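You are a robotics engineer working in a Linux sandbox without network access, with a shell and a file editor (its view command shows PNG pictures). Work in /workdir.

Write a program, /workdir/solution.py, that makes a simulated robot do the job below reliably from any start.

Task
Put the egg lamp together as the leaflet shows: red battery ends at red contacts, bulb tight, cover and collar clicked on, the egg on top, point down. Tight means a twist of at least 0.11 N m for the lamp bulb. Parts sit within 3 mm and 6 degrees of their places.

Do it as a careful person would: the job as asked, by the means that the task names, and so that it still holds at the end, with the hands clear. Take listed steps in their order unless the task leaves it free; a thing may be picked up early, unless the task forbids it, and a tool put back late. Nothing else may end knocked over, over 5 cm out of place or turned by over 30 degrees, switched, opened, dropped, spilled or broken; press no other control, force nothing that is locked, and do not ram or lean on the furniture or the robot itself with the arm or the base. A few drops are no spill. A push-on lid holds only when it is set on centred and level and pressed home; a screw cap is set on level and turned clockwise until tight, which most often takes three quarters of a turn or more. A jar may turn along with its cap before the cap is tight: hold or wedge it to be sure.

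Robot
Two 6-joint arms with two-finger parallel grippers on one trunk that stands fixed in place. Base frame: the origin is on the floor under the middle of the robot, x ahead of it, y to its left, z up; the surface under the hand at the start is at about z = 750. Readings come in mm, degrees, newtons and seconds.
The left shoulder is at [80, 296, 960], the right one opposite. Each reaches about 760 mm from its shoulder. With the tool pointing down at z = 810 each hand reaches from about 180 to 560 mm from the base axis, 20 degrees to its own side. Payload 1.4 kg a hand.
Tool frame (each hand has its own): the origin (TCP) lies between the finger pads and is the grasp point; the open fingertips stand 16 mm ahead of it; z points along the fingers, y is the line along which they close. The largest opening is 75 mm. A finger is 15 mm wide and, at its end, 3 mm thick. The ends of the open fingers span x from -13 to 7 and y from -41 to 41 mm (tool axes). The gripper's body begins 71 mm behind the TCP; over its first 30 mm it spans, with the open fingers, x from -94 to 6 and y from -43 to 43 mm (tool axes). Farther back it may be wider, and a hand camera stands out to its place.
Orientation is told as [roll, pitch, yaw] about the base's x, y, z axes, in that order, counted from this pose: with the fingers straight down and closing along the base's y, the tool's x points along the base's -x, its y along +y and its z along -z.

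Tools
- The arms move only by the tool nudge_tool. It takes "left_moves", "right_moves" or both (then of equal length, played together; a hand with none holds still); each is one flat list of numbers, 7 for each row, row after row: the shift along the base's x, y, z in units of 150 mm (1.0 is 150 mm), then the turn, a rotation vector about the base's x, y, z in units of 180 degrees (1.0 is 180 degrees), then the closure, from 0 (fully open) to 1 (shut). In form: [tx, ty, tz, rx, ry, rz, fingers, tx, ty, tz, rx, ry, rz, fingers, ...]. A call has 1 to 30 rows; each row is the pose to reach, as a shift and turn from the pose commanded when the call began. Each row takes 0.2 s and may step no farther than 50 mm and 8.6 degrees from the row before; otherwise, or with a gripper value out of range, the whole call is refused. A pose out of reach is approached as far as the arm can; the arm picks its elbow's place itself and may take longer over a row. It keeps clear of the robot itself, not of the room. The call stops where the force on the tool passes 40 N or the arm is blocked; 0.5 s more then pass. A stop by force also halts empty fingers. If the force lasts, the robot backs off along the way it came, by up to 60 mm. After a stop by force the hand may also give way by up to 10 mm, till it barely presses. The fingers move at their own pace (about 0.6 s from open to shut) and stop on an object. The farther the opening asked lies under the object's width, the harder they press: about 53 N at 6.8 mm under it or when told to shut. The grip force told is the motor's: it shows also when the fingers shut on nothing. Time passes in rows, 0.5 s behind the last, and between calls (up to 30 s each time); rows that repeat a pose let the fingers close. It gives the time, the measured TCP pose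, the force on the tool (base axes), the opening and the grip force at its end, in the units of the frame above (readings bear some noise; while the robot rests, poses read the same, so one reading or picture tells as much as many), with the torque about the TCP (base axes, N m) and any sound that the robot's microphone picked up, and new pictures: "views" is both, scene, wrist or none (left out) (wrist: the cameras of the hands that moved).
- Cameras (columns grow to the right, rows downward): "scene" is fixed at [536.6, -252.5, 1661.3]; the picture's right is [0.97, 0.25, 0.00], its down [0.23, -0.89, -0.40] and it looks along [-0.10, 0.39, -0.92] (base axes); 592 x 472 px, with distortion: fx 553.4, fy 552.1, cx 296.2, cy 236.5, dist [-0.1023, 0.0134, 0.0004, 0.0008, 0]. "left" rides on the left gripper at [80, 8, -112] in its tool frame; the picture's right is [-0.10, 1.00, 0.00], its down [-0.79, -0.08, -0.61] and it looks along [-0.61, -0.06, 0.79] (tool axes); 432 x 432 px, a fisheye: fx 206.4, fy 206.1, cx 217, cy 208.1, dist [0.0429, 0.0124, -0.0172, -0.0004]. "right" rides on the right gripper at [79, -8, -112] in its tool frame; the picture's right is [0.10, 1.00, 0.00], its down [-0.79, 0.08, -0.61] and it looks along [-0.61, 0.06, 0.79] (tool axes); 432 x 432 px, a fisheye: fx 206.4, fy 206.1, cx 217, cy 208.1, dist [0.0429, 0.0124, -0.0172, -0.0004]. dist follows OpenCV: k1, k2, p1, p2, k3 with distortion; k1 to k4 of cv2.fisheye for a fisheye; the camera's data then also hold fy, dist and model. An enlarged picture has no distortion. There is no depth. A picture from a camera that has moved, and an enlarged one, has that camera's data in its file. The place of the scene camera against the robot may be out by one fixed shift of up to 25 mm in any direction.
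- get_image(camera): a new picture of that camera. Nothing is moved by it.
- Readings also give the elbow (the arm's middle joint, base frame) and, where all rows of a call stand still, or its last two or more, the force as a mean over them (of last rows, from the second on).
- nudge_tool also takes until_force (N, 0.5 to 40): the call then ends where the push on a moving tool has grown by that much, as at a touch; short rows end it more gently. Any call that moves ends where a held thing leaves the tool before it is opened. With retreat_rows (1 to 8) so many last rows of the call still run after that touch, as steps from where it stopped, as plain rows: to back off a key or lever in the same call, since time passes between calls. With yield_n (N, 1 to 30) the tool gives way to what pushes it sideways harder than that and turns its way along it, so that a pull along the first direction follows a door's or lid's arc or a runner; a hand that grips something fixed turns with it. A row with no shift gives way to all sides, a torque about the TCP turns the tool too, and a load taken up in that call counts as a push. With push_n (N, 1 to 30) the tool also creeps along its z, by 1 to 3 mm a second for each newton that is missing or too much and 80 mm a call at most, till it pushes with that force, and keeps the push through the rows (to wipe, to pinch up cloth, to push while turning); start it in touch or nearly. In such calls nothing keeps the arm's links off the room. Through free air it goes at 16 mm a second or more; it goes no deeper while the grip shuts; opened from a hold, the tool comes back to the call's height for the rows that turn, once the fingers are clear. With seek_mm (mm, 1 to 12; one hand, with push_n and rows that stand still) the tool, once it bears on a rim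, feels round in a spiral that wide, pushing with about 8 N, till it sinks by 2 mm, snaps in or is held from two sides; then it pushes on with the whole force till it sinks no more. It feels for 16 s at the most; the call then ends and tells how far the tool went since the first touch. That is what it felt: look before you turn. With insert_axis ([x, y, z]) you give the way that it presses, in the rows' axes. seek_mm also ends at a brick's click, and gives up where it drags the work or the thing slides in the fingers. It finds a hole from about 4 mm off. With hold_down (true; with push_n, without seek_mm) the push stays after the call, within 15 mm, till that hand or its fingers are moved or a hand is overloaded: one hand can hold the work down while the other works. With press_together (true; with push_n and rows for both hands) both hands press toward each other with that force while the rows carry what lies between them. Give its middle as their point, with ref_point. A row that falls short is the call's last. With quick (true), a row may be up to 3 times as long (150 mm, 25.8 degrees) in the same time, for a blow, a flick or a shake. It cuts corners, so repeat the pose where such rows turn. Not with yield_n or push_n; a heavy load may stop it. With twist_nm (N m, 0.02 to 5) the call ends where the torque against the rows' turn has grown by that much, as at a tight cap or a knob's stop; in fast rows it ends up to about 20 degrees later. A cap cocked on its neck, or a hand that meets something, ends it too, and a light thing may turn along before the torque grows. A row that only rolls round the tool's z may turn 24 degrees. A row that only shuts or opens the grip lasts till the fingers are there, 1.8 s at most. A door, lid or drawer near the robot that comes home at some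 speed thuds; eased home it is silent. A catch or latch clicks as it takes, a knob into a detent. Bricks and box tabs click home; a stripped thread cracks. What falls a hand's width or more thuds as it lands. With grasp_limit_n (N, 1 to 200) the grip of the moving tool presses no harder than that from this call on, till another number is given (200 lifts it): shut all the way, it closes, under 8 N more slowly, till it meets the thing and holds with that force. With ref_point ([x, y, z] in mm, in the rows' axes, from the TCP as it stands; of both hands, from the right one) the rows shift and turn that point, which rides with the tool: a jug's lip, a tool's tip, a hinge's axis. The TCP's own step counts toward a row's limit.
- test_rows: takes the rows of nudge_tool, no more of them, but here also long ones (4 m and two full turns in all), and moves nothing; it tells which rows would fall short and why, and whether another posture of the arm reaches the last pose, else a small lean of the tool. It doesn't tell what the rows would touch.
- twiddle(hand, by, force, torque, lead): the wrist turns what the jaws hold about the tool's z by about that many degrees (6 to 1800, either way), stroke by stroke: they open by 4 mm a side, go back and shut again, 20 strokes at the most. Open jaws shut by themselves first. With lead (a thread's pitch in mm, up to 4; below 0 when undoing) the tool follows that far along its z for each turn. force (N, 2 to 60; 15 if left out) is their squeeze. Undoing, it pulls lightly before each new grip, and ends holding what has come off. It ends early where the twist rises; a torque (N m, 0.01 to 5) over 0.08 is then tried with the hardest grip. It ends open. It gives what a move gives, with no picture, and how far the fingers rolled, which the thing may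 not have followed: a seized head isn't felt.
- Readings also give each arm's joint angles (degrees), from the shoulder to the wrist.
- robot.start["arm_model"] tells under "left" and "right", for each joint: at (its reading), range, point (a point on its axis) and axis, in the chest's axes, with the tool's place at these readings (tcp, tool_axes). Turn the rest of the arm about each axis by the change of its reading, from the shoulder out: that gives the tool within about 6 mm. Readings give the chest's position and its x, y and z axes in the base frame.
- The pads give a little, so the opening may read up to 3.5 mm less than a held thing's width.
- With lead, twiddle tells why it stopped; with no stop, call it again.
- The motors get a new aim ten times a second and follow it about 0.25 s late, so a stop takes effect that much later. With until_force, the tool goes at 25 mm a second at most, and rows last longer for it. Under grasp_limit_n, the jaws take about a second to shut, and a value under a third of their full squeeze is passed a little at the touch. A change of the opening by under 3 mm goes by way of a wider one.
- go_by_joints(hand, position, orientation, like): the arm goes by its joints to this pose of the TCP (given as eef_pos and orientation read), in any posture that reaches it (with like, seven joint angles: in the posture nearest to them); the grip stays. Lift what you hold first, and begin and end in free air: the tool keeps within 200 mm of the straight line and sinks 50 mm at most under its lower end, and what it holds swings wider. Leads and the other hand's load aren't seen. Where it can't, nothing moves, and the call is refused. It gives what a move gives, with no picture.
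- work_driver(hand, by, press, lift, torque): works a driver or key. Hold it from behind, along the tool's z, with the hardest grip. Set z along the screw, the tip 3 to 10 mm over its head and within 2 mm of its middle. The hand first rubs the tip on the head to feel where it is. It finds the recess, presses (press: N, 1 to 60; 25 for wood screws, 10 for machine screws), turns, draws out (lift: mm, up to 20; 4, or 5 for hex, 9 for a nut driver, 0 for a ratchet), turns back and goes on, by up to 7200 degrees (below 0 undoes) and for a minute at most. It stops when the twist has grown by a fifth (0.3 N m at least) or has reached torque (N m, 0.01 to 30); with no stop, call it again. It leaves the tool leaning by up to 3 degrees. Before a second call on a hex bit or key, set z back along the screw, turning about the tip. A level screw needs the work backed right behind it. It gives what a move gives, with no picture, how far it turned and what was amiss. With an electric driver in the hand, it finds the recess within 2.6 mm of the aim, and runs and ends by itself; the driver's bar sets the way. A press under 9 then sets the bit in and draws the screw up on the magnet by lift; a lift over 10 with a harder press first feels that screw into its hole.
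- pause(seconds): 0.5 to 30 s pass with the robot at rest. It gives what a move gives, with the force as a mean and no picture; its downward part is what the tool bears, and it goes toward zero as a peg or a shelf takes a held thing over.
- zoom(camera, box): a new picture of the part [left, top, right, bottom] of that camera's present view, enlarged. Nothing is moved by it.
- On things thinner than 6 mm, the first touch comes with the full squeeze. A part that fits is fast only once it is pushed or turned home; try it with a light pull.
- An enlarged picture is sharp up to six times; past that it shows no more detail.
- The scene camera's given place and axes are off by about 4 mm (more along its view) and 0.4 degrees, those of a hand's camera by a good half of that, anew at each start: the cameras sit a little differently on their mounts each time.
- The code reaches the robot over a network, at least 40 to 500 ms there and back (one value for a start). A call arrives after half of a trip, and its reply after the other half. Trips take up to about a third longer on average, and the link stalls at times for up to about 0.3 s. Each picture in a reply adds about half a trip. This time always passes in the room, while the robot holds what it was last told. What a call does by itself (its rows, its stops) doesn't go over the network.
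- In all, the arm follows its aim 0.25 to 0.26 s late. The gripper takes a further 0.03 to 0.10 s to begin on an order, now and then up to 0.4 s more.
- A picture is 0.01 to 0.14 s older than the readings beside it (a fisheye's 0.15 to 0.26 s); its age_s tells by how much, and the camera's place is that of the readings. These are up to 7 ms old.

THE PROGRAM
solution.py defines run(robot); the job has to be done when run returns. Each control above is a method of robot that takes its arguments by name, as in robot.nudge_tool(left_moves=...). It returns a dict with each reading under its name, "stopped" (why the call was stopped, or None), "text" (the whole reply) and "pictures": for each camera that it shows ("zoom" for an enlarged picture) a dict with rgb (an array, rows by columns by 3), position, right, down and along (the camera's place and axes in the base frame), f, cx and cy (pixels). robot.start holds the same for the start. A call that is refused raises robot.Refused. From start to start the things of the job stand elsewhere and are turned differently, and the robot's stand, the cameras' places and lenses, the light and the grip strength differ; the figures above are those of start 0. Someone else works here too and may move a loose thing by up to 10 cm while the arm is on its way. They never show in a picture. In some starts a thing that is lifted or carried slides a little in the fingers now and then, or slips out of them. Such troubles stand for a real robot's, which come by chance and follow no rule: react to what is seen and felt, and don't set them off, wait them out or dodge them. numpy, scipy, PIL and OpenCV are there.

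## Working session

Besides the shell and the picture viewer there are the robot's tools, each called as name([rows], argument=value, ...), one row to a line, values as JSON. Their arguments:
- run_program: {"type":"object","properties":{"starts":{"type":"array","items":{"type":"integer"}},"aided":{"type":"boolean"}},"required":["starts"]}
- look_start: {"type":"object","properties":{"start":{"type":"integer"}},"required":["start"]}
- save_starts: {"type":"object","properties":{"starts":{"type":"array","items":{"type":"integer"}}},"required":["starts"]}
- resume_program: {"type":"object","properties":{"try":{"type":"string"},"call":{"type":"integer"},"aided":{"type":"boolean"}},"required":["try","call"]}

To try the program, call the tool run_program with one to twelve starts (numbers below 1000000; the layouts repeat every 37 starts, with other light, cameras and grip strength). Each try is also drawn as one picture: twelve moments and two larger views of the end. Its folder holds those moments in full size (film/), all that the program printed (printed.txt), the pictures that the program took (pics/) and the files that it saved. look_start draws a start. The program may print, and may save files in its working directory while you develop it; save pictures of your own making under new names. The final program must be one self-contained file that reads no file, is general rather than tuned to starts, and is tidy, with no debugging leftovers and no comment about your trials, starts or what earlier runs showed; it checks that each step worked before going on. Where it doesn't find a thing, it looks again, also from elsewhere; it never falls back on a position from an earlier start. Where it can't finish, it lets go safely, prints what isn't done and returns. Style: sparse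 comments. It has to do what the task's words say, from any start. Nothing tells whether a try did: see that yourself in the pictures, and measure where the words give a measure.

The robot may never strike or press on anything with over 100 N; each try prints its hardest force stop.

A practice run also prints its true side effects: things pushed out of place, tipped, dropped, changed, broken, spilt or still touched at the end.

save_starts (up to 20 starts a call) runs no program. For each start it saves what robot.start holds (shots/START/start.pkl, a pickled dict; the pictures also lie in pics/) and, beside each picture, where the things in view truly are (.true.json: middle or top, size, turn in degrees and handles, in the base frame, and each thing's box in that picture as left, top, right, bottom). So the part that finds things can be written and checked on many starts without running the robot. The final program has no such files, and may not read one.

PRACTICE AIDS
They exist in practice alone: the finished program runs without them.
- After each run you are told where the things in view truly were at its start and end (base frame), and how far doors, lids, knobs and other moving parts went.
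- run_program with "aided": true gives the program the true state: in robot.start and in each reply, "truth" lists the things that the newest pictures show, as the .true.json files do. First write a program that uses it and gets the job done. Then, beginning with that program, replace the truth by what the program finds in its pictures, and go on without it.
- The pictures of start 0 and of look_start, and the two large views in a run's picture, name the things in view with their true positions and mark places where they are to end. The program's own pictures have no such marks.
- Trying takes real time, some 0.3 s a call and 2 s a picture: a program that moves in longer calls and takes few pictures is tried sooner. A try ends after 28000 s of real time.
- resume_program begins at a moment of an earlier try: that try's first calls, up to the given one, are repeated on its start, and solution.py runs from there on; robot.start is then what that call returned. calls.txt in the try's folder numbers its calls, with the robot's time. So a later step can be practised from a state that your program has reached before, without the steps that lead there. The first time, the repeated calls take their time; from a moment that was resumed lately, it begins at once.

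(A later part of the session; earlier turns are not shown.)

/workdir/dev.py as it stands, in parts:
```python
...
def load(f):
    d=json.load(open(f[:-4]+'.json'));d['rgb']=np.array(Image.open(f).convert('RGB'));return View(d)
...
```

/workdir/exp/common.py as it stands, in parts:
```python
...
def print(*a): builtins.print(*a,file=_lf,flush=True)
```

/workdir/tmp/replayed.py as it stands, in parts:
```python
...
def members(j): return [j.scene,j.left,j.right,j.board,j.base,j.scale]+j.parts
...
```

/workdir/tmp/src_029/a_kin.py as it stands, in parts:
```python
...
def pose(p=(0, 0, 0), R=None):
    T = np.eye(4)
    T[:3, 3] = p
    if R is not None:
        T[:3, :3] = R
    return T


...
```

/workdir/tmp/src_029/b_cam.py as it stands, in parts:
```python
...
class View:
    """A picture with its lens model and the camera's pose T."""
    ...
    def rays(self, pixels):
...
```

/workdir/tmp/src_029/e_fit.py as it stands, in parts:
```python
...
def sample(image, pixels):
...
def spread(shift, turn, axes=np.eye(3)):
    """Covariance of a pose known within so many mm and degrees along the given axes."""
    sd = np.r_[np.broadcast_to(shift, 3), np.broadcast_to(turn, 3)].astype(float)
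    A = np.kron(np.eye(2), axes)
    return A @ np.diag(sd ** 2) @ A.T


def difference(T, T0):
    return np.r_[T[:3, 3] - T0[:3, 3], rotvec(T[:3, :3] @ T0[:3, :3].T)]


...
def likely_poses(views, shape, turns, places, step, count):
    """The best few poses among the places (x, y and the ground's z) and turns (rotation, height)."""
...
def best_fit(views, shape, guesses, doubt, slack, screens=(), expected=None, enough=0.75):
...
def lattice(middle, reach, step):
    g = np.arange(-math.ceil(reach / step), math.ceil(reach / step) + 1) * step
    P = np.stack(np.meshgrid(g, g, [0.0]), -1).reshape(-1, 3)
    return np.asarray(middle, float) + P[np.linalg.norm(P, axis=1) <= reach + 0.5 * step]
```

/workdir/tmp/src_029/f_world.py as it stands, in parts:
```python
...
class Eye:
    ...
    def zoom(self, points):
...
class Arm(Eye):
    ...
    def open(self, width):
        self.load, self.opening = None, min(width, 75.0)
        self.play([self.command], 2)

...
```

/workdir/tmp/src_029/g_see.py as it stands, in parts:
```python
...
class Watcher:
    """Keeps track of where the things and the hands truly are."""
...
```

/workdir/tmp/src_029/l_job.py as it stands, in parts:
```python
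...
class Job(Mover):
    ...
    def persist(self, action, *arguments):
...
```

```bash
cd /workdir && F=tmp/final_029.py; sed -n 854,872p $F; sed -n 905,916p $F; sed -n 964,1003p $F; sed -n 1221,1256p $F; grep -n "def mount" -A48 $F
```

```text
class Eye:
    """A camera whose pictures are given the pose that it is believed to have."""

    def __init__(self, robot, name):
        self.robot, self.name = robot, name
        self.lens = View(robot.start["pictures"][name])

    def snap(self):
        return self.place(View(self.robot.get_image(camera=self.name)["pictures"][self.name]))

    def zoom(self, points):
        self.lens.T = self.camera()
        u = np.clip(self.lens.project(points), 0, self.lens.size)
        half = int(np.clip(np.ptp(u, axis=0).max() / 2 + 12, 38, 135))
        x, y = np.clip((u.min(0) + u.max(0)) / 2, half, self.lens.size - half).astype(int).tolist()
        reply = self.robot.zoom(camera=self.name, box=[x - half, y - half, x + half, y + half])
        return self.place(View(reply["pictures"]["zoom"]))


        self.given_mount = inv(self.reading) @ self.lens.T
        self.mount = self.given_mount
        self.last_seen_from = self.T

    def note(self, reply):
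        R = Rotation.from_euler("xyz", reply[self.name + "_orientation"], degrees=True).as_matrix()
        self.reading = pose(reply[self.name + "_eef_pos"], R @ FINGERS_DOWN)
        self.width = reply[self.name + "_width"]
        self.sounds += reply["text"].partition("heard:")[2].partition("\n")[0].replace(",", " ").split()
        return reply

    def true(self, reading):
    def play(self, readings, rest=0, may_stop=False, **options):
        """Send poses, as the motors are to read them, then `rest` rows that stand still."""
        todo = list(readings) + readings[-1:] * rest
        while todo:
            now, todo = todo[:30], todo[30:]
            rows = [np.r_[difference(T, self.command) / np.repeat([150, 180], 3), 1 - self.opening / 75] for T in now]
            try:
                reply = self.note(self.robot.nudge_tool(**{self.name + "_moves": np.ravel(rows).tolist()}, **options))
            except self.robot.Refused as refusal:
                raise Trouble(str(refusal))
            short = "out of reach" in reply["text"]
            self.command = self.reading if reply["stopped"] or short else now[-1]
            if short:
                raise Trouble("the %s arm falls short" % self.name)
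            if reply["stopped"] and not may_stop:
                raise Trouble(reply["stopped"])
            if reply["stopped"]:
                break
        return reply

    def slide(self, *way, step=8.0, **options):
        """Move the tool along straight lines, `step` mm to a row."""
        poses = [self.aim]
        for B in way:
            A = poses[-1]
            d = difference(B, A)
            n = 1 + int(max(norm(d[:3]) / step, norm(d[3:]) / min(0.6 * step, 7)))
            poses += [between(A, B, (i + 1) / n) for i in range(n)]
        return self.play([self.reading_for(self.joints_for(T)) for T in poses[1:]], **options)

    def swing(self, A, B, step):
        """Readings along the straight way in joint space between two tool poses, eased at both ends."""
        a, b = self.joints_for(A), self.joints_for(B)
        probes = [forward(self.name, q) for q in np.linspace(a, b, 7)]
        d = np.array([difference(Q, P) for P, Q in zip(probes, probes[1:])]) * 6
        shift, turn = np.linalg.norm(d.reshape(-1, 2, 3), axis=2).max(0)
        n = max(shift / step, turn / min(0.5 * step, 7.5))
        pace = np.convolve(np.ones(1 + int(n)), np.ones(1 if n < 0.3 else 3))
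        return [self.reading_for(a + t * (b - a)) for t in np.cumsum(pace) / pace.sum()]

    def look(self, arm, thing, view=None):
        """Measure the thing afresh with the hand's camera; False if it is not about where it was."""
        self.fade_play(arm)
        if thing in self.mounted:
            self.belief.reset(thing, spread(4, 4))
        else:
            self.belief.blend(self.belief.slots[thing], 1.0, thing.doubt(2.5, 1.5))
        return self.sight(arm, arm.place(view) if view else arm.zoom(thing.skin()), thing)

    def look_at_load(self, arm, view=None):
        """Measure how the thing lies in the fingers; False if it can't be made out."""
        thing = arm.load
        view = arm.place(view) if view else arm.zoom(apply(arm.T @ arm.grasp, thing.shape.skin))
        R = arm.T[:3, :3]
        doubt = spread((3, 0.7, 3), (2, 8, 2), R)
        screens = self.looks_of(thing)[1]
        fit = refine([view], thing.shape, thing.T, spread((3, 0.7, 3), 2, R), 2.0, screens)
        if fit.score < 0.75:
            slants = [(rot(R[:, 1] * a) @ thing.T[:3, :3], 0) for a in range(-24, 25, 4)]
            places = thing.T[:3, 3] + lattice((0, 0, 0), 14, 1) @ R[:, [0, 2, 1]].T
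            guesses = likely_poses([view], thing.shape, slants, places, 1, 5)
            other = best_fit([view], thing.shape, guesses, doubt, 1.5, screens, thing.T)
            fit = other if other.score > fit.score else fit
        if fit.score > 0.45:
            arm.grasp, thing.T = inv(arm.T) @ fit.T, fit.T
        return fit.score > 0.45


# ---------------------------------------------------------------- planning grips and ways

# `point` of the thing comes to lie at `pad` of the tool, with the fingertips no lower than `floor`.
Grip = namedtuple("Grip", "width point pad floor force spins cost", defaults=(range(0, 360, 10), 0))
GRIPS = {
    "battery": [Grip(26, (0, 0, z), (-0.5, 0, 10), -99, 30, cost=abs(z) / 3) for z in (0, -13, 13)],
    "cover": [Grip(11.6, (0, 0, 18), (-2, 0, 8), 10.5, 200, (90, 270)),
              Grip(40.6, (0, 0, 18), (-2, 0, 8), 10.5, 200, (0, 180))],
1991:    def mount(self, part, home):
1992-        if not self.sits(part, home):
1993-            self.draw_base_near()
1994-            arm, stand = self.fetch(part, home)
1995-            self.use(arm)
1996-            self.sounds.clear()
1997-            self.set_down(arm, self.base, home, stand, RISE[part.name])
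1998-            if part.name in PRESSED_AT:
1999-                self.click_home(arm)
2000-            if part.name == "egg":
2001-                self.nestle(arm)
2002-            self.release(arm, stand.opening)
2003-            self.mounted[part] = inv(self.base.T) @ part.T
2004-            if not (self.inspect(arm, part) and self.sits(part, home)) and not self.look_again(part):
2005-                raise Lost(part)
2006-            if part.name == "egg":
2007-                self.look_from_both_sides(part)
2008-            if not self.sits(part, home):
2009-                raise Trouble("the %s does not sit right" % part.name)
2010-        if part.name in PRESSED_AT and not self.clicked():
2011-            self.press(self.right, part, *PRESSED_AT[part.name])
2012-        if part.name == "bulb":
2013-            home = BULB_TIGHT
2014-            self.screw(self.right, part)
2015-            if not self.sits(part, home):
2016-                raise Trouble("the bulb sticks before it is home")
2017-        self.mounted[part] = home
2018-        self.fixed.append(part)
2019-        self.sounds.clear()
2020-
2021-    def free_hands(self):
2022-        """Get the hands clear of whatever they touch; returns the things that they no longer hold."""
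2023-        dropped = []
2024-        for arm in (self.right, self.left):
2025-            arm.relax()
2026-            if arm.load:
2027-                arm.play([arm.command], 3)
2028-                arm.load.T = arm.T @ arm.grasp
2029-            if arm.load and (arm.load not in self.loose() or not arm.holding()):
2030-                dropped, arm.load = dropped + [arm.load], None
2031-            if not arm.load and not arm.opening:
2032-                arm.open(arm.width + 12)
2033-            if self.gap(apply(arm.T, self.skin_of(arm)), arm.load) < 8:
2034-                arm.slide(shifted(arm.T, 30 * UP) if arm.load else backed(arm.T, 35), step=5, rest=2)
2035-            arm.realign()
2036-        return dropped
2037-
2038-    def recover(self, trouble):
2039-        dropped = self.free_hands()
```

```bash
cd /workdir && cat > solution.py <<'E'
def run(robot):
    print(robot.start["stopped"])
    print(robot.start["text"])
E
F=tmp/final_029.py; sed -n 892,963p $F; grep -n "def travel" -A42 $F; sed -n 1286,1341p $F
```

```text
class Arm(Eye):
    """An arm driven by true tool poses; `errors` holds its joint offsets, its shift and its present play."""

    PLAY = spread(1.2, 0.25)
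    UNKNOWN = linalg.block_diag(np.diag(np.array([2.0, 4, 5, 5, 3, 4, 25, 25, 25]) ** 2), PLAY)

    def __init__(self, robot, name, sounds):
        super().__init__(robot, name)
        self.errors, self.sounds = np.zeros(15), sounds
        self.load, self.grip, self.grasp, self.opening = None, None, None, 75.0
        self.picked_at = None
        self.note(robot.start)
        self.command = self.reading
        self.given_mount = inv(self.reading) @ self.lens.T
        self.mount = self.given_mount
        self.last_seen_from = self.T

    def note(self, reply):
        R = Rotation.from_euler("xyz", reply[self.name + "_orientation"], degrees=True).as_matrix()
        self.reading = pose(reply[self.name + "_eef_pos"], R @ FINGERS_DOWN)
        self.width = reply[self.name + "_width"]
        self.sounds += reply["text"].partition("heard:")[2].partition("\n")[0].replace(",", " ").split()
        return reply

    def true(self, reading):
        T = forward(self.name, inverse(self.name, reading) + self.errors[:6])
        return stepped(shifted(T, self.errors[6:9]), self.errors[9:])

    def joints_for(self, T):
        return inverse(self.name, shifted(stepped(T, -self.errors[9:]), -self.errors[6:9])) - self.errors[:6]

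    def room(self, T):
        """About the degrees left to the nearest joint limit, or the mm left to the robot's body."""
        q = self.joints_for(T)
        room = min(((q - JOINT_MIN) * (1, 1, 2, 1, 1, 1)).min(), (JOINT_MAX - q).min())
        if T[0, 3] < 370:
            room = min(room, TRUNK.distance(apply(T, hand_shape(45, True).skin[::5]) - self.errors[6:9]).min())
        return room

    @property
    def T(self):
        return self.true(self.reading)

    @property
    def aim(self):
        return self.true(self.command)

    def camera(self):
        return self.T @ self.mount

    def absorb(self, step):
        self.errors += step

    def lever(self, point):
        points, axes, T = chain(self.name, inverse(self.name, self.reading) + self.errors[:6])
        point = point - self.errors[6:9]
        joints = np.c_[np.cross(axes, point - points) * math.pi / 180, axes].T
        return np.c_[joints, np.eye(6)[:, :3], carry(point, T[:3, 3])]

    def place(self, view):
        self.reading = view.given @ inv(self.given_mount)
        view.T = self.camera()
        view.screens = [(hand_shape(round(self.width)), self.T)]
        if self.load:
            self.load.T = self.T @ self.grasp
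        return view

    def reading_for(self, q):
        """The pose for these joints, drawn in where the elbow would be too straight."""
        q = q + max(0.0, JOINT_MIN[2] - 8 - q[2]) * np.array([0, -0.5, 1, -0.5, 0, 0])
        return forward(self.name, np.clip(q, JOINT_MIN - (0, 0, 8, 0, 0, 0), JOINT_MAX))

1385:    def travel(self, arm, goal, rest=3):
1386-        return arm.play(self.free_way(arm, goal, 22 if arm.load else 38), rest)
1387-
1388-    def viewpoint(self, arm, target, distance, spin=0, tilt=0):
1389-        """A high tool pose whose camera sees the target above the fingers."""
1390-        for tilt in range(tilt, 70, 3):
1391-            R = rz(heading(arm.name, target)) @ ry(-tilt) @ rz(spin) @ FINGERS_DOWN
1392-            T = pose(target - distance * R @ unit([-0.2, 0, 1]) - R @ arm.mount[:3, 3], R)
1393-            T[2, 3] = max(T[2, 3], TABLE + 165)
1394-            while self.gap(apply(T, hand_shape(75, True).skin), arm.load) < 30:
1395-                T[2, 3] += 20
1396-            if arm.room(T) > 4:
1397-                break
1398-        return self.raised(arm, T, TABLE)
1399-
1400-
1401-# ---------------------------------------------------------------- moving the cameras about
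1402-
1403-PARKED = {"left": np.array([-30.0, -3, 108, 70, 90, -50]), "right": np.array([-25.0, -3, 108, 70, 90, -50])}
1404-
1405-
1406-def away_from(point, places):
1407-    return np.linalg.norm((places - point)[:, :2], axis=1) > 20
1408-
1409-
1410-def changed(before, after, places):
1411-    """Where two pictures of the scene camera differ."""
1412-    change = tones(after) - tones(before)
1413-    change = np.linalg.norm(change - np.median(change, (0, 1)), axis=2) > 0.08
1414-    return sample(cv2.blur(np.float32(change), (11, 11)), after.project(places + 20 * UP)) > 0.25
1415-
1416-
1417-class Surveyor(Planner):
1418-    """Takes the hands' cameras to where they find things."""
1419-
1420-    stock = None
1421-
1422-    def park(self, arm):
1423-        goal = arm.true(forward(arm.name, PARKED[arm.name]))
1424-        if norm(difference(goal, arm.aim)) > 15:
1425-            self.travel(arm, goal, 0)
1426-
1427-    def use(self, arm):
def stand_off(thing, hold):
    """How far the tool must draw back for its fingertips to be clear of the thing."""
    skin = apply(inv(hold), thing.shape.skin)
    return 24 - skin[(abs(skin[:, 0]) < 20) & (abs(skin[:, 1]) < 45), 2].min(initial=0)


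def tilt_of(tool):
    return math.degrees(math.acos(np.clip(-tool[2, 2], -1, 1)))


def transfer(here, there):
    """The best way to carry a thing in one grip, given the ways to hold it at both ends."""
    ways = [way._replace(cost=way.cost + there[key].cost) for key, way in here.items() if key in there]
    return min(ways, key=lambda way: way.cost, default=Transfer(math.inf, None, None, None))


class Planner(Watcher):
    """Chooses grips and free ways among the things."""

    def clearance(self, thing, T, hold, opening):
        """How far the hand stays from other things as it comes to, or leaves, the thing at pose T."""
        skin, back = hand_shape(opening, True).skin, stand_off(thing, hold)
        return self.gap(np.concatenate([apply(backed(T @ hold, back * t), skin) for t in (0, 0.3, 1)]), thing)

    def closing_gap(self, thing, tool, width):
        """How far the fingertips, once shut on the thing, are from other things."""
        tips = [(x, side * (width / 2 + 2.2), 14) for x in range(-6, 7, 3) for side in (1, -1)]
        return self.gap(apply(tool, tips), thing, *self.mounted)

    def best_stand(self, arm, thing, T, grip, holds):
        """The best of the holds for taking or leaving the thing at pose T, if any is feasible."""
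        ranked, (least, narrowest) = [], (-3, -1) if thing is arm.load else (3, 1.5)
        for hold in holds:
            tool = T @ hold
            if tilt_of(tool) < 85 and arm.room(tool) > least:
                away = [tool, shifted(tool, RISE[thing.name] * UP), backed(tool, stand_off(thing, hold))]
                room = min(arm.room(P) for P in away)
                slope = math.degrees(math.asin(tool[2, 1]))
                cost = ((tilt_of(tool) - 10) / 18) ** 2 + (slope / 15) ** 2 + (max(0, 25 - room) / 15) ** 2
                cost += grip.cost + (arm.joints_for(tool)[5] / 120) ** 2 + 0.6 * max(0, 8 - room)
                if room > least:
                    ranked.append((cost, hold))
        best = Stand(25.0, None, None)
        for cost, hold in sorted(ranked, key=lambda r: r[0]):
            if cost >= best.cost:
                break
            if self.closing_gap(thing, T @ hold, grip.width) < narrowest:
                continue
            for opening in (min(75, round(grip.width + 18)), round(grip.width + 7)):
                gap = self.clearance(thing, T, hold, opening)
                total = cost + (max(0, 8 - min(gap, opening - grip.width - 2)) / 4) ** 2
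                if gap > narrowest and total < best.cost:
                    if thing is arm.load or thing.shape.distance(apply(hold, hand_shape(opening, True).skin)).min() > 2:
                        best = Stand(total, hold, opening)
        return best if best.hold is not None else None
```

resume_program(try="030_start225", call=52)

```text
start 225: the program ran to its end; ended at 215 s after 0 calls; force stops 0; side effects: none; picture: runs/035_start225/film.png
truly, at the start (base frame, mm): egg lamp base middle [658.0, -38.0, 774.0], turned -144.0 degrees; battery middle [282.0, 160.0, 774.0], turned -58.0 degrees; battery middle [333.0, 191.0, 774.0], turned -58.0 degrees; lamp chimney middle [553.0, 168.0, 797.0], turned 127.0 degrees; lens middle [392.0, 135.0, 769.0], turned -22.0 degrees; white duck egg middle [387.0, -72.0, 772.0], turned 67.0 degrees; battery cover middle [400.0, 258.0, 784.0], turned -81.0 degrees; lamp bulb middle [289.0, 87.0, 784.0], turned 103.0 degrees; rubber collar middle [462.0, 83.0, 769.0], turned -58.0 degrees; lamp parts board middle [424.0, 154.0, 765.0], turned -58.0 degrees; egg lamp leaflet middle [722.0, 320.0, 883.0], turned -45.0 degrees
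truly, at the end (base frame, mm): egg lamp base middle [658.0, -38.0, 774.0], turned -144.0 degrees; battery middle [282.0, 160.0, 774.0], turned -58.0 degrees; battery middle [333.0, 191.0, 774.0], turned -58.0 degrees; lamp chimney middle [553.0, 168.0, 797.0], turned 127.0 degrees; lens middle [392.0, 135.0, 769.0], turned -22.0 degrees; white duck egg middle [387.0, -72.0, 772.0], turned 67.0 degrees; battery cover middle [400.0, 258.0, 784.0], turned -81.0 degrees; lamp bulb middle [289.0, 87.0, 784.0], turned 103.0 degrees; rubber collar middle [462.0, 83.0, 769.0], turned -58.0 degrees; lamp parts board middle [424.0, 154.0, 765.0], turned -58.0 degrees; kitchen scale middle [742.0, -205.0, 759.0], turned -45.0 degrees; kitchen scale tare button middle [721.0, -305.0, 769.0], slid to -0.0 (shut 0.0, open 2.0); wide aluminium pot middle [151.0, 840.0, 838.0], turned -45.0 degrees
truly, parts that move: timer dial turns from 0 (shut) to 355 (open) degrees: 0 at the start, 0 to 0 on the way, 0 at the end; kitchen scale tare button slides from 0 (shut) to 2 (open) mm: -0 at the start, -0 to -0 on the way, -0 at the end
None
clock: 215.1
left_eef_pos: [260.3, 455.5, 976.4]
left_orientation: [3.8, -3.2, -20.1]
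left_wrist_force: [1.2, 1.0, -0.1]
left_wrist_torque: [0.04, 0.02, 0.01]
left_width: 74.8
left_gripper_force: 0.1
left_joint angles: [-30.2, -2.9, 0.0, 107.9, 70.0, 89.9, -50.2]
left_elbow: [66.8, 301.4, 1222.1]
right_eef_pos: [403.3, -107.7, 823.0]
right_orientation: [-10.2, 37.5, -75.2]
right_wrist_force: [1.3, -0.2, -1.7]
right_wrist_torque: [0.03, 0.0, -0.02]
right_width: 63.0
right_gripper_force: 0.2
right_joint angles: [9.8, 49.3, 0.0, 86.9, 60.2, 54.5, 76.2]
right_elbow: [275.8, -264.2, 1131.4]
right joints allow a turn about the tool's z of: [40.0, -200.0]
chest position: [0.2, 0.1, 960.2]
chest axes: [[1.0, 0.0, 0.0], [0.0, 1.0, 0.0], [0.0, 0.0, 1.0]]
```

```bash
cd /workdir && cp tmp/final_029.py solution.py; F=tmp/final_029.py; sed -n 564,769p $F; sed -n 1082,1175p $F; sed -n 501,533p $F; cat mk.sh; ls . src 2>/dev/null | head -80
```

```text
def sample(image, pixels):
    p = np.asarray(pixels, np.float32)
    flat = p.reshape(-1, 2)
    pad = -len(flat) % 256
    grid = np.r_[flat, np.zeros((pad, 2), np.float32)].reshape(-1, 256, 2)
    out = cv2.remap(image, grid, None, cv2.INTER_LINEAR, borderMode=cv2.BORDER_REPLICATE)
    return out.reshape(len(flat) + pad, -1)[:len(flat)].reshape(p.shape[:-1] + image.shape[2:])


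def kept(make):
    """Compute a map of a view only once."""
    def get(view, *args):
        if (make, args) not in view.maps:
            view.maps[make, args] = make(view, *args).astype(np.float32)
        return view.maps[make, args]
    return get


def opponents(rgb):
    r, g, b = rgb[..., 0], rgb[..., 1], rgb[..., 2]
    return np.stack([(r + g + b) / 3, 1.6 * (r - g), 1.6 * (g - b)], -1)


def ramp(x, low, high):
    return np.clip((x - low) / (high - low), 0, 1)


@kept
def smooth(view):
    return cv2.GaussianBlur(view.rgb.astype(np.float32), (0, 0), 0.7) + 10.0


@kept
def tones(view):
    """Log brightness, redness and yellowness; shadows barely change the last two."""
    return opponents(np.log(smooth(view)))


@kept
def open_part(view):
    """Where the picture shows the room and not the camera's own hand."""
    pixels = np.stack(np.meshgrid(*(np.arange(1.5, n, 4) for n in view.size)), -1)
    far = view.T[:3, 3] + 1500 * view.rays(pixels.reshape(-1, 2))
    mask = showing(view, far, view.screens).reshape(pixels.shape[:2]).astype(np.uint8)
    return cv2.resize(cv2.erode(mask, None), tuple(view.size), interpolation=cv2.INTER_NEAREST)


@kept
def colour(view, name):
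    a, b = tones(view)[..., 1] - 0.07, tones(view)[..., 2] - 0.18
    share = {"teal": lambda: ramp(-a, 0.12, 0.3),
             "red": lambda: ramp(a - b, 0.45, 0.8),
             "brass": lambda: ramp(b - a, 0.2, 0.4),
             "wood": lambda: ramp(np.minimum(a, b), 0.1, 0.2),
             "plain": lambda: 1 - ramp(np.hypot(a, b), 0.2, 0.4)}[name]()
    return np.dstack([share * open_part(view), open_part(view)])


@kept
def grain(view, blur):
    """Edge direction as a doubled angle, of length 0 to 1 by the edge's strength."""
    gx, gy = (cv2.Sobel(tones(view), cv2.CV_32F, i, 1 - i, scale=0.125) for i in (1, 0))
    xx, xy, yy = (gx * gx).sum(-1), (gx * gy).sum(-1), (gy * gy).sum(-1)
    field = np.dstack([xx - yy, 2 * xy]) * (open_part(view) / (xx + yy + 0.03 ** 2))[..., None]
    return np.dstack([cv2.GaussianBlur(field, (0, 0), blur), open_part(view)])


def showing(view, P, screens):
    """Which points lie in the picture and behind none of the screens (shape, pose)."""
    ok = view.inside(view.project(P), 3) & ((P - view.T[:3, 3]) @ view.T[:3, 2] > 10)
    for shape, T in screens:
        local, eye = apply(inv(T), P), apply(inv(T), view.T[:3, 3])
        near = ok & shape.bounds.hides(local, eye, 1.0)
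        if near.any():
            ok[near] = ~shape.hides(local[near], eye, 1.0)
    return ok


def outline(view, shape, T, screens=()):
    P, tangent = shape.edges(apply(inv(T), view.T[:3, 3]))
    ok = showing(view, apply(T, P), list(screens) + view.screens)
    return P[ok], tangent[ok]


def normals(view, T, P, tangent):
    u = view.project(apply(T, P))
    t = unit(view.project(apply(T, P + 0.2 * tangent)) - u)
    return u, np.stack([-t[..., 1], t[..., 0]], -1)


def edge_offsets(view, u, n, sigma):
    """For each point: how far along its normal the nearest clear edge lies, and how surely."""
    reach = math.ceil(2.5 * sigma + 2)
    d = np.arange(-reach, reach + 0.01, 0.5)
    t = np.c_[n[:, 1], -n[:, 0]]
    sideways = t[:, None, None] * np.array([-1.5, 0, 1.5])[:, None, None]
    lines = u[:, None, None] + n[:, None, None] * d[:, None] + sideways
    values = sample(smooth(view), lines)
    values = opponents(values / values.mean((1, 2), keepdims=True))
    across = (np.gradient(values.mean(1), 0.5, axis=1) ** 2).sum(-1)
    along = (((values[:, 2] - values[:, 0]) / 3) ** 2).sum(-1)
    g = ndimage.gaussian_filter1d(np.sqrt(np.maximum(across - 2 * along, 0)), 1.0, axis=1)
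    before, here, after = g[:, :-2], g[:, 1:-1], g[:, 2:]
    peak = (here >= before) & (here > after)
    at = d[1:-1] + 0.25 * (after - before) / np.maximum(2 * here - before - after, 1e-9) * peak
    clear = here ** 2 / (here ** 2 + 0.02 ** 2) * peak * np.exp(-0.5 * (at / sigma) ** 2)
    best = np.argmax(clear * np.sqrt(here), axis=1)[:, None]
    return np.take_along_axis(at, best, 1)[:, 0], np.take_along_axis(clear, best, 1)[:, 0]


def spread(shift, turn, axes=np.eye(3)):
    """Covariance of a pose known within so many mm and degrees along the given axes."""
    sd = np.r_[np.broadcast_to(shift, 3), np.broadcast_to(turn, 3)].astype(float)
    A = np.kron(np.eye(2), axes)
    return A @ np.diag(sd ** 2) @ A.T


def difference(T, T0):
    return np.r_[T[:3, 3] - T0[:3, 3], rotvec(T[:3, :3] @ T0[:3, :3].T)]


def stepped(T, x):
    return pose(T[:3, 3] + x[:3], rot(x[3:]) @ T[:3, :3])


Fit = namedtuple("Fit", "score T information")


def refine(views, shape, T, doubt, slack, screens=(), expected=None):
    """Draw the shape's outline onto the pictures' edges, from about `slack` mm away."""
    expected = T if expected is None else expected
    prior = np.linalg.inv(doubt)
    widest = min(14.0, max(2.0, slack * np.mean([v.scale(T[:3, 3]) for v in views])))
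    for sigma in np.geomspace(widest, 1.0, 2 + int(2 * math.log(widest))):
        shown = [(v,) + outline(v, shape, T, screens) for v in views]
        for _ in range(3):
            H, pull, sure = np.zeros((6, 6)), np.zeros(6), []
            for view, P, tangent in (s for s in shown if len(s[1]) > 5):
                u, n = normals(view, T, P, tangent)
                offset, weight = edge_offsets(view, u, n, sigma)
                W = apply(T, P)
                J = ((view.project(W[:, None] + 0.1 * np.eye(3)) - u[:, None]) * n[:, None]).sum(-1) * 10
                J = np.c_[J, np.cross(W - T[:3, 3], J) * math.pi / 180]
                H += J.T @ (J * weight[:, None]) / 4
                pull += J.T @ (weight * offset) / 4
                sure.extend(weight)
            T = stepped(T, np.linalg.solve(H + prior, pull - prior @ difference(T, expected)))
    return Fit(float(np.sum(sure)) / max(len(sure), 30), T, H)


def paint_match(views, shape, R, places):
    """How well the shape's colours show, turned by R at each of the places."""
    match = np.ones(len(places))
    for name, points in shape.paints:
        P = np.float32(np.asarray(points) @ R.T)[:, None] + np.float32(places)
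        total = sum(sample(colour(v, name), v.project(P)).mean(0) for v in views)
        match = np.minimum(match, total[:, 0] / np.maximum(total[:, 1], 0.3))
    return match


def edge_match(views, shape, R, places, step):
    """How well the shape's outline meets edges, turned by R at each of the places."""
    total, seen = np.zeros((2, len(places)))
    tiles = np.floor((places[:, :2] - places[:, :2].min(0)) / 110) @ [1, 100]
    for view in views:
        if not view.inside(view.project(places[::7]), -40).any():
            continue
        field = grain(view, max(1, round(0.6 * step * view.scale(places.mean(0)))))
        for tile in np.unique(tiles):
            these = tiles == tile
            T = pose(places[these].mean(0), R)
            P, tangent = shape.edges(apply(inv(T), view.T[:3, 3]), 3.0)
            nx, ny = normals(view, T, P, tangent)[1].T
            values = sample(field, view.project(np.float32(P @ R.T)[:, None] + np.float32(places[these])))
            total[these] += ((nx * nx - ny * ny) @ values[..., 0] + 2 * nx * ny @ values[..., 1]) / len(P)
            seen[these] += values[..., 2].mean(0)
    return total / (seen + 0.25 * len(views))


def likely_poses(views, shape, turns, places, step, count):
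    """The best few poses among the places (x, y and the ground's z) and turns (rotation, height)."""
    paint = np.array([paint_match(views, shape, R, places + UP * height) for R, height in turns])
    scores = np.full(paint.shape, -1.0)
    for i, (R, height) in enumerate(turns):
        these = paint[i] >= max(0.6 * paint.max(), 0.1)
        if these.any():
            scores[i, these] = paint[i, these] * edge_match(views, shape, R, places[these] + UP * height, step)
    poses = []
    while len(poses) < count and scores.max() > 0:
        i, j = np.unravel_index(scores.argmax(), scores.shape)
        poses.append(pose(places[j] + UP * turns[i][1], turns[i][0]))
        alike = np.array([np.trace(R.T @ turns[i][0]) > 2.6 for R, _ in turns])
        scores[np.ix_(alike, np.linalg.norm(places - places[j], axis=1) < 2.5 * step)] = -1
    return poses


def best_fit(views, shape, guesses, doubt, slack, screens=(), expected=None, enough=0.75):
    best = Fit(0.0, None, None)
    for T in guesses:
        fit = refine(views, shape, T, doubt, slack, screens, expected)
        best = fit if fit.score > best.score else best
        if best.score > enough:
            break
    return best


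    def looks_of(self, thing):
        """The shape to seek for a thing, and the screens that may hide it."""
        own = self.fixed if thing is self.base else []
        shape = Assembly([(thing.shape, pose())] + [(part.shape, self.mounted[part]) for part in own])
        return shape, [(t.shape, t.T) for t in self.others(thing, *own)]

    def ground(self, middle, reach, step):
        """A lattice of places on the table and the board."""
        P = lattice([middle[0], middle[1], TABLE], reach, step)
        if self.board.T is not None:
            inset = ([125, 155] - abs(apply(inv(self.board.T), P)[:, :2])).min(1)
            P[:, 2] += BOARD_TOP * ramp(inset, -20, 5)
        return P

    def put(self, thing, T, doubt):
        thing.T = T
        self.belief.reset(thing, doubt)

    def carry_mounted(self):
        for part, place in self.mounted.items():
            part.T = self.base.T @ place

    def read_contacts(self, view):
        """Gather, for each battery bay, how much redder its +x contact looks than the other."""
        for bay in self.redness:
            tabs = [[(BAY_X + end * 27.8, bay * BAY_Y + y, z) for y in (-3, 3) for z in (36, 44)] for end in (1, -1)]
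            red = sample(colour(view, "red"), view.project(apply(self.base.T, tabs)))[..., 0].mean(1)
            self.redness[bay] += red[0] - red[1]

    def fade_play(self, arm):
        """An arm's play is new once it has moved some way."""
        d = difference(arm.T, arm.last_seen_from)
        share = math.exp(-(norm(d[:3]) + 3 * norm(d[3:]) + 3) / 150)
        arm.last_seen_from = arm.T
        first = self.belief.slots[arm].start + 9
        self.belief.blend(slice(first, first + 6), share, (1 - share ** 2) * Arm.PLAY)
        arm.errors[9:] *= share

    def sight(self, eye, view, thing, guesses=()):
        """Find the thing about where it is expected in that view and learn from it."""
        doubt = self.belief.relative(thing, eye)[1]
        reach = 3 * math.sqrt(np.linalg.eigvalsh(doubt[:3, :3]).max())
        step = max(reach / 8, 2.5 / view.scale(thing.T[:3, 3]))
        leans = product(*([0] if sd < 3.5 else [-1.5 * sd, 0, 1.5 * sd] for sd in np.sqrt(doubt.diagonal()[3:])))
        slants = [(rot(lean) @ thing.T[:3, :3], 0) for lean in leans]
        shape, screens = self.looks_of(thing)
        guesses = guesses or likely_poses([view], shape, slants, lattice(thing.T[:3, 3], reach, step), step, 3)
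        fit = best_fit([view], shape, guesses + [thing.T], doubt, min(2 * step, 6), screens, thing.T, 0.88)
        if fit.score < 0.5 or difference(fit.T, thing.T) @ np.linalg.solve(doubt, difference(fit.T, thing.T)) > 36:
            return False
        self.belief.update(thing, eye, fit)
        eye.place(view)
        if thing is self.base and not self.mounted:
            self.read_contacts(view)
        if thing in self.mounted:
            self.mounted[thing] = inv(self.base.T) @ thing.T
        self.carry_mounted()
        return True

    def hiding_places(self, thing, middle, reach):
        """Where the thing may have come to rest."""
        places = self.ground(middle, reach, thing.kind.step)
        if thing in self.parts:
            places = places[apply(inv(self.table_edge), places)[:, 1] > -40]
            places = places[np.minimum(span("left", places), span("right", places)) < 650]
            over_base = apply(inv(self.base.T), places)[:, :2]
            places[(abs(over_base) < (85, 57.5)).all(1), 2] = TABLE + PLATE
            if self.loose() == [thing]:
                places[np.linalg.norm(over_base - SOCKET[:2], axis=1) < 12, 2] = TABLE + EGG_SEAT
        for other in self.others(thing, self.board, self.base, *self.mounted):
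            places = places[other.shape.bounds.distance(apply(inv(other.T), places + 12 * UP)) > -5]
        return places

    def search(self, thing, views, middle, reach, enough=0.7, sieves=()):
        """Seek the thing within `reach` of a place, in each way that it can rest; returns how well it matches."""
        kind, best = thing.kind, Fit(0.0, None, None)
        places = self.hiding_places(thing, middle, reach)
        for sieve in sieves:
            places = places[sieve(places)] if len(places) else places
        if not len(places):
            return 0.0
        shape, screens = self.looks_of(thing)
        for guess in (T for rest in kind.rests for T in likely_poses(views, shape, rest, places, kind.step, 6)):
            fit = refine(views, shape, guess, thing.doubt(10, 10) + spread(3, 0.3), kind.step, screens)
            off_ground = abs(self.gap(apply(fit.T, thing.shape.skin), thing)) if thing in self.parts else 0
            fit = fit._replace(score=fit.score - 0.03 * max(0, off_ground - 5))
            best = fit if fit.score > max(best.score, 0.48) else best
            if best.score > enough:
                break
        if best.score:
            self.put(thing, levelled(best.T) if kind.lean < 0.1 else best.T, thing.doubt(3, 4))
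            self.carry_mounted()
        return best.score

def egg_shape():
    t = np.linspace(0, np.pi, 33)
    shell = Turned(np.c_[22.7 * np.sin(t) * (1 + 0.105 * np.cos(t)), 31 * np.cos(t)])
    return Shape([shell], paints=[("plain", ring(15, 3))])


def turns(step, period=360, lean=0, height=0.0):
    """A way to rest, as (rotation, height of the middle) for every heading."""
    return [(rz(a) @ ry(lean), height) for a in np.arange(0, period, step)]


def upright(height, lean=0):
    return turns(360, 360, lean, height)


Kind = namedtuple("Kind", "shape rests step lean", defaults=(5.0, 5.0))
KINDS = {
    "board": Kind(board_shape(), [turns(5)], 10.0, 0.02),
    "base": Kind(base_shape(), [turns(8)], 6.0, 0.02),
    "scale": Kind(scale_shape(), [turns(7.5, 180)], 8.0, 0.02),
    "battery": Kind(battery_shape(), [turns(20, lean=90, height=15), upright(25) + upright(25, 180)], 4.0, 1.0),
    "cover": Kind(cover_shape(), [turns(15, 180, height=26)]),
    "bulb": Kind(bulb_shape(), [upright(26.5), turns(20, lean=90, height=15), turns(20, lean=72, height=14),
                                turns(30, lean=122, height=21) + turns(45, lean=157, height=26)], 4.0, 1.5),
    "chimney": Kind(chimney_shape(), [upright(39), turns(15, lean=90, height=27)]),
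    "lens": Kind(lens_shape(), [upright(11)], 4.0),
    "collar": Kind(collar_shape(), [upright(11)]),
    "egg": Kind(egg_shape(), [upright(31), turns(30, lean=EGG_LYING, height=22)]),
}

TRUNK = Block((-200, -480, 600), (172, 480, 845))
FINGER = [(16, -7, 3.0), (-10.8, -28, 7.8), (-47, -66, 22.9), (-71, -90, 23.5)]

#!/bin/sh
# mk.sh [exp] [statefile] -> solution.py with harness ; mk.sh final -> clean
cd /workdir
if [ "$1" = final ]; then cat src/*.py > solution.py; else cat src/*.py exp/harness.py ${1:+exp/$1.py} > solution.py; fi
[ -n "$2" ] && python3 -c "import base64,zlib;print('STATE=',base64.b64encode(zlib.compress(open('$2','rb').read())))" >> solution.py
python3 -m py_compile solution.py
.:
__pycache__
c1.py
chk.py
dev.py
e_.py
ed.py
ev.sh
exp
fin.py
g1.py
g10.py
g11.py
g2.py
g3.py
g4.py
g5.py
g6.py
g7.py
g8.py
g9.py
ins.py
k0.py
k1.py
lg.sh
mk.sh
mont.py
pics
pr.py
pr2.py
py
replay.py
runs
shots
show.py
slips.py
solution.py
src
st.py
start0
t1.py
t10.py
t11.py
t12.py
t13.py
t14.py
t15.py
t16.py
t17.py
t18.py
t19.py
t2.py
t3.py
t4.py
t5.py
t6.py
t7.py
t8.py
t9.py
tab.py
tmp
track.py
tune.py

src:
a_kin.py
b_cam.py
c_shape.py
d_parts.py
e_fit.py
f_world.py
g_see.py
h_plan.py
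i_survey.py
j_hands.py
k_base.py
l_job.py
```

View /workdir/runs/030_start225/pics/068_zoom.png

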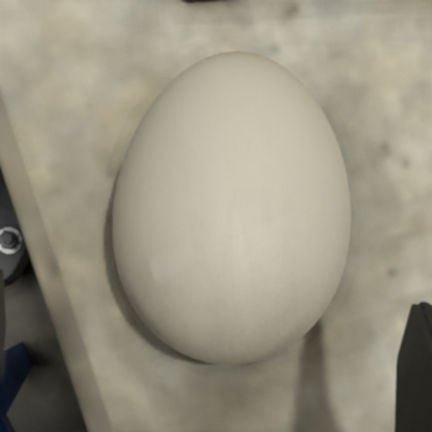

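```bash
cd /workdir && cat runs/030_start225/pics/068_zoom.json | tr -d ' \n'; echo; sed -n 145,160p solution.py; cat > tmp/eggscore.py <<'E'
import sys,json,glob,numpy as np
sys.path.insert(0,'.')
from PIL import Image
import solution as S
def view(p):
    j=json.load(open(p[:-4]+'.json'));j['rgb']=np.array(Image.open(p).convert('RGB'))
    v=S.View(j);v.T=v.given;v.screens=[];return v
sh=S.KINDS['egg'].shape
def fit(v,T0,reach=24):
    doubt=S.spread(reach/3,8);step=reach/8
    g=S.likely_poses([v],sh,[(T0[:3,:3],0)],S.lattice(T0[:3,3],reach,step),step,3)
    return S.best_fit([v],sh,g+[T0],doubt,min(2*step,6),(),T0,0.88)
for n in '068 081 094 107 118 130'.split():
    v=view(f'runs/030_start225/pics/{n}_zoom.png')
    best=None
    for dist in (150,175,200):
      for yaw in (67,247,113,293):
        c=v.T[:3,3]+dist*v.rays(np.array([[230.,210]]))[0]
        f=fit(v,S.pose(c,S.rz(yaw)@S.ry(S.EGG_LYING)))
        best=f if best is None or f.score>best.score else best
    print(n,round(best.score,3),best.T[:3,3].round(1),best.T[:3,2].round(2))
rel=S.inv(v.T)@best.T;j=json.load(open('runs/030_start225/pics/130_zoom.json'))
# the same camera and guess over pictures of other things
import random;random.seed(1);sc=[]
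for p in random.sample([p for d in glob.glob('runs/0[23][09]_start*') for p in sorted(glob.glob(d+'/pics/*zoom.png'))[8:-16] if '225' not in d],250):
    j['rgb']=np.array(Image.open(p).convert('RGB').resize((432,432)));w=S.View(j);w.T=w.given;w.screens=[]
    sc.append((round(fit(w,w.T@rel,12).score,3),p))
sc.sort(reverse=True);print(*sc[:8],sep='\n');print(np.percentile([s for s,_ in sc],[50,90,99]))
E
python3 tmp/eggscore.py
```

```text
{"position":[416.2,-109.6,960.8],"right":[0.8997,0.4295,-0.078],"down":[0.43,-0.9028,-0.0106],"along":[-0.075,-0.0241,-0.9968],"f":905.6,"cx":211.1,"cy":405.1,"age_s":0.215}
class View:
    """A picture with its lens model and the camera's pose T."""

    def __init__(self, picture):
        self.rgb = np.asarray(picture["rgb"], np.uint8)
        axes = np.array([picture["right"], picture["down"], picture["along"]], float).T
        u, _, vt = np.linalg.svd(axes)
        self.T = self.given = pose(picture["position"], u @ vt)
        self.f = np.array([picture["f"], picture.get("fy") or picture["f"]], float)
        self.c = np.array([picture["cx"], picture["cy"]], float)
        self.dist = None if picture.get("dist") is None else [float(k) for k in picture["dist"]]
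        self.fisheye = picture.get("model") == "fisheye"
        self.size = np.array(self.rgb.shape[1::-1])
        self.screens, self.maps = [], {}

    def distort(self, a, b):
068 0.697 [390.  -77.3 785.6] [ 0.39 -0.9   0.21]
081 0.684 [390.9 -78.8 785.6] [ 0.38 -0.9   0.21]
094 0.677 [390.7 -78.5 785.7] [ 0.38 -0.9   0.22]
107 0.68 [390.6 -78.8 785.5] [ 0.38 -0.9   0.22]
118 0.682 [391.1 -78.7 785.6] [ 0.38 -0.9   0.21]
130 0.662 [391.4 -78.8 786. ] [ 0.38 -0.9   0.21]
(0.671, 'runs/029_start212/pics/182_zoom.png')
(0.605, 'runs/029_start222/pics/248_zoom.png')
(0.602, 'runs/030_start226/pics/241_zoom.png')
(0.596, 'runs/030_start227/pics/185_zoom.png')
(0.592, 'runs/029_start217/pics/245_zoom.png')
(0.583, 'runs/020_start63/pics/194_zoom.png')
(0.568, 'runs/029_start222/pics/221_zoom.png')
(0.538, 'runs/030_start230/pics/244_zoom.png')
[0.2545  0.412   0.59906]
```

```bash
cd /workdir && cat src/*.py | cmp - solution.py && echo src_same; grep -n "def refind" -B62 -A48 solution.py; cp solution.py tmp/keep.py; cat src/*.py > solution.py; cat >> solution.py <<'E'


def run(robot):
    np.set_printoptions(precision=2, suppress=True, linewidth=200)
    global best_fit, refine
    plain_fit, plain_refine, plain_search = best_fit, refine, Watcher.search
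    job = Job(robot)
    state = dict(n=0, s=False)
    def is_egg(shape):
        return shape is KINDS["egg"].shape or (isinstance(shape, Assembly) and shape.members[0][0] is KINDS["egg"].shape)
    def best_fit(views, shape, guesses, doubt, slack, screens=(), expected=None, enough=0.75):
        f = plain_fit(views, shape, guesses, doubt, slack, screens, expected, enough)
        if is_egg(shape) and f.T is not None:
            d = difference(f.T, expected)
            E = expected @ pose(R=ry(180))
            print("sight", round(f.score, 3), "d", d, "sd", np.sqrt(doubt.diagonal()), "m", round(d @ np.linalg.solve(doubt, d), 1), f.T[:3, 3], f.T[:3, 2])
        return f
    def refine(views, shape, *a, **k):
        f = plain_refine(views, shape, *a, **k)
        if state["s"] and is_egg(shape) and f.score > 0.35:
            print("   cand", round(f.score, 3), f.T[:3, 3], f.T[:3, 2])
        return f
    def search(self, thing, views, *a, **k):
        state["s"] = True
        r = plain_search(self, thing, views, *a, **k)
        state["s"] = False
        if thing.name == "egg":
            print("search", len(views), a[1:3], round(r, 3), thing.T is not None and (thing.T[:3, 3], thing.T[:3, 2]))
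        return r
    Watcher.search = search
    plain_recover = job.recover
    def recover(t):
        print("TROUBLE", t)
        state["n"] += 1
        if state["n"] > 1:
            raise KeyError
        plain_recover(t)
    job.recover = recover
    try:
        job.persist(job.survey)
        job.persist(job.draw_base_near)
    except KeyError:
        pass
E
```

```text
src_same
1446-                fingers.append(arm.zoom(apply(arm.T, [(6, 41, 15), (6, -41, 15), (6, 45, -11), (6, -45, -11)])))
1447-                aligned = i > 0 and self.align_fingers(arm, fingers)
1448-            while aligned and waiting:
1449-                view = waiting.pop(0)
1450-                if not placed:
1451-                    arm.errors[:] = 0
1452-                    self.belief.reset(arm, Arm.UNKNOWN)
1453-                if self.register(arm, view):
1454-                    placed.append(view)
1455-                    if self.base.T is not None:
1456-                        self.sight(arm, view, self.base)
1457-                elif len(placed) == 1:
1458-                    placed.clear()  # of two views that disagree, either may be wrong
1459-        if len(placed) < 3:
1460-            raise Trouble("the %s hand's camera does not find the board" % arm.name)
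1461-        return placed[-4:]
1462-
1463-    def overview(self):
1464-        for arm in (self.left, self.right):
1465-            self.park(arm)
1466-        return self.scene.snap()
1467-
1468-    def survey(self):
1469-        view = self.overview()
1470-        if self.board.T is None and not self.find_board(self.scene, view):
1471-            arms = (self.visit(AHEAD + (0, y, 0), 350) for y in (120, -50))
1472-            if not any(self.find_board(arm, arm.snap()) for arm in arms):
1473-                raise Trouble("the board is not in sight")
1474-        middle = self.board.T[:3, 3]
1475-        self.search(self.base, [view], middle, 480)
1476-        views = self.calibrate(self.left)
1477-        near = self.calibrate(self.right) + [self.scene.place(view)]
1478-        self.find_table_edge(near)
1479-        self.search(self.scale, near[-3:], apply(self.board.T, (450, -50, 0)), 220)
1480-        if self.base.T is None:
1481-            self.refind(self.base)
1482-        regions = {"egg": (apply(self.board.T, EGG_RING), 230)}
1483-        scores = [self.search(part, views + near, *regions.get(part.name, (middle, 330))) for part in self.parts]
1484-        for part, score in zip(self.parts, scores):
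1485-            sure = score > 0.7 and (part.name == "battery" or angle(part.T[:3, 2], UP) < 20)
1486-            if not (sure or score and self.confirm(part)):
1487-                self.refind(part)
1488-
1489-    def visit(self, point, distance, spin=0, tilt=0):
1490-        """Point the camera of the nearer hand at a place."""
1491-        arm = min((self.left, self.right), key=lambda a: span(a.name, point) + 100 * bool(a.load))
1492-        self.use(arm)
1493-        self.travel(arm, self.viewpoint(arm, point, distance, spin, tilt))
1494-        return arm
1495-
1496-    def confirm(self, thing):
1497-        """Make sure of a find, and of how the thing rests, in an enlarged picture."""
1498-        view = self.visit(thing.T[:3, 3], 240).zoom(thing.T[:3, 3] + 1.3 * (thing.skin() - thing.T[:3, 3]))
1499-        score = self.search(thing, [view], thing.T[:3, 3], 10, enough=1)
1500-        if thing.name == "egg" and abs(angle(thing.T[:3, 2], UP) - EGG_LYING) < 10:
1501-            R = rz(math.degrees(math.atan2(thing.T[1, 2], thing.T[0, 2]))) @ ry(EGG_LYING)
1502-            self.put(thing, pose(thing.T[:3, 3], R), spread(3, 1))
1503-        ray = thing.T[:3, 3] - view.T[:3, 3]
1504-        for _ in range(2):  # one picture tells depth less well than the ground does
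1505-            thing.T = shifted(thing.T, -np.clip(self.gap(thing.skin(), thing), -4, 4) * ray / ray[2])
1506-        return score > 0.52
1507-
1508:    def refind(self, thing):
1509-        """Seek a thing that has moved, first near its old place and then farther off, from more viewpoints."""
1510-        if thing in self.mounted:
1511-            self.refind(self.base)
1512-            if any(self.look_again(thing, spin) for spin in (-40, 40)):
1513-                return
1514-            del self.mounted[thing]
1515-        if thing in self.parts:
1516-            thing.lean += 3  # it may have come to rest against something
1517-        last, views, mistaken = thing.T, [], []
1518-        middle = np.r_[(self.board.T if last is None else last)[:2, 3], TABLE]
1519-        for spin, distance, reach in ((-30, 280, 0), (30, 280, 150), (None, None, 480), (0, 350, 300), (60, 350, 600)):
1520-            views.append(self.visit(middle, distance, spin).snap() if distance else self.overview())
1521-            news = [partial(changed, self.stock, views[-1])] if self.stock and not distance else []
1522-            for _ in range(2):
1523-                if not (reach and self.search(thing, views, middle, reach, sieves=mistaken + news)):
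1524-                    break
1525-                mistaken.append(partial(away_from, thing.T[:3, 3]))
1526-                confirmed = thing is self.base
1527-                try:
1528-                    confirmed = confirmed or self.confirm(thing)
1529-                finally:
1530-                    thing.T = thing.T if confirmed else last
1531-                if confirmed:
1532-                    return
1533-        raise Lost(thing)
1534-
1535-    def take_stock(self):
1536-        """With the arms out of the way, check that the loose things are still where they were."""
1537-        view = self.overview()
1538-        for thing in [self.base] + self.loose():
1539-            shape, screens = self.looks_of(thing)
1540-            if refine([view], shape, thing.T, thing.doubt(3, 2) + spread(0.5, 0.1), 3, screens).score < 0.42:
1541-                self.refind(thing)
1542-        self.stock = view
1543-
1544-    def inspect(self, arm, part):
1545-        """Measure how the part sits on the base; False if it isn't seen there."""
1546-        view = arm.zoom(np.r_[part.skin(), self.base.skin()])
1547-        if not self.look(arm, self.base, view):
1548-            raise Lost(self.base)
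1549-        if not self.look(arm, part, None if part.name == "egg" else view):
1550-            return False
1551-        return part.name == "battery" or paint_match([view], part.shape, part.T[:3, :3], part.T[None, :3, 3])[0] > 0.3
1552-
1553-    def look_again(self, part, spin=0):
1554-        return self.inspect(self.visit(part.T[:3, 3], 220, spin, 21), part)
1555-
1556-    def look_from_both_sides(self, part):
```

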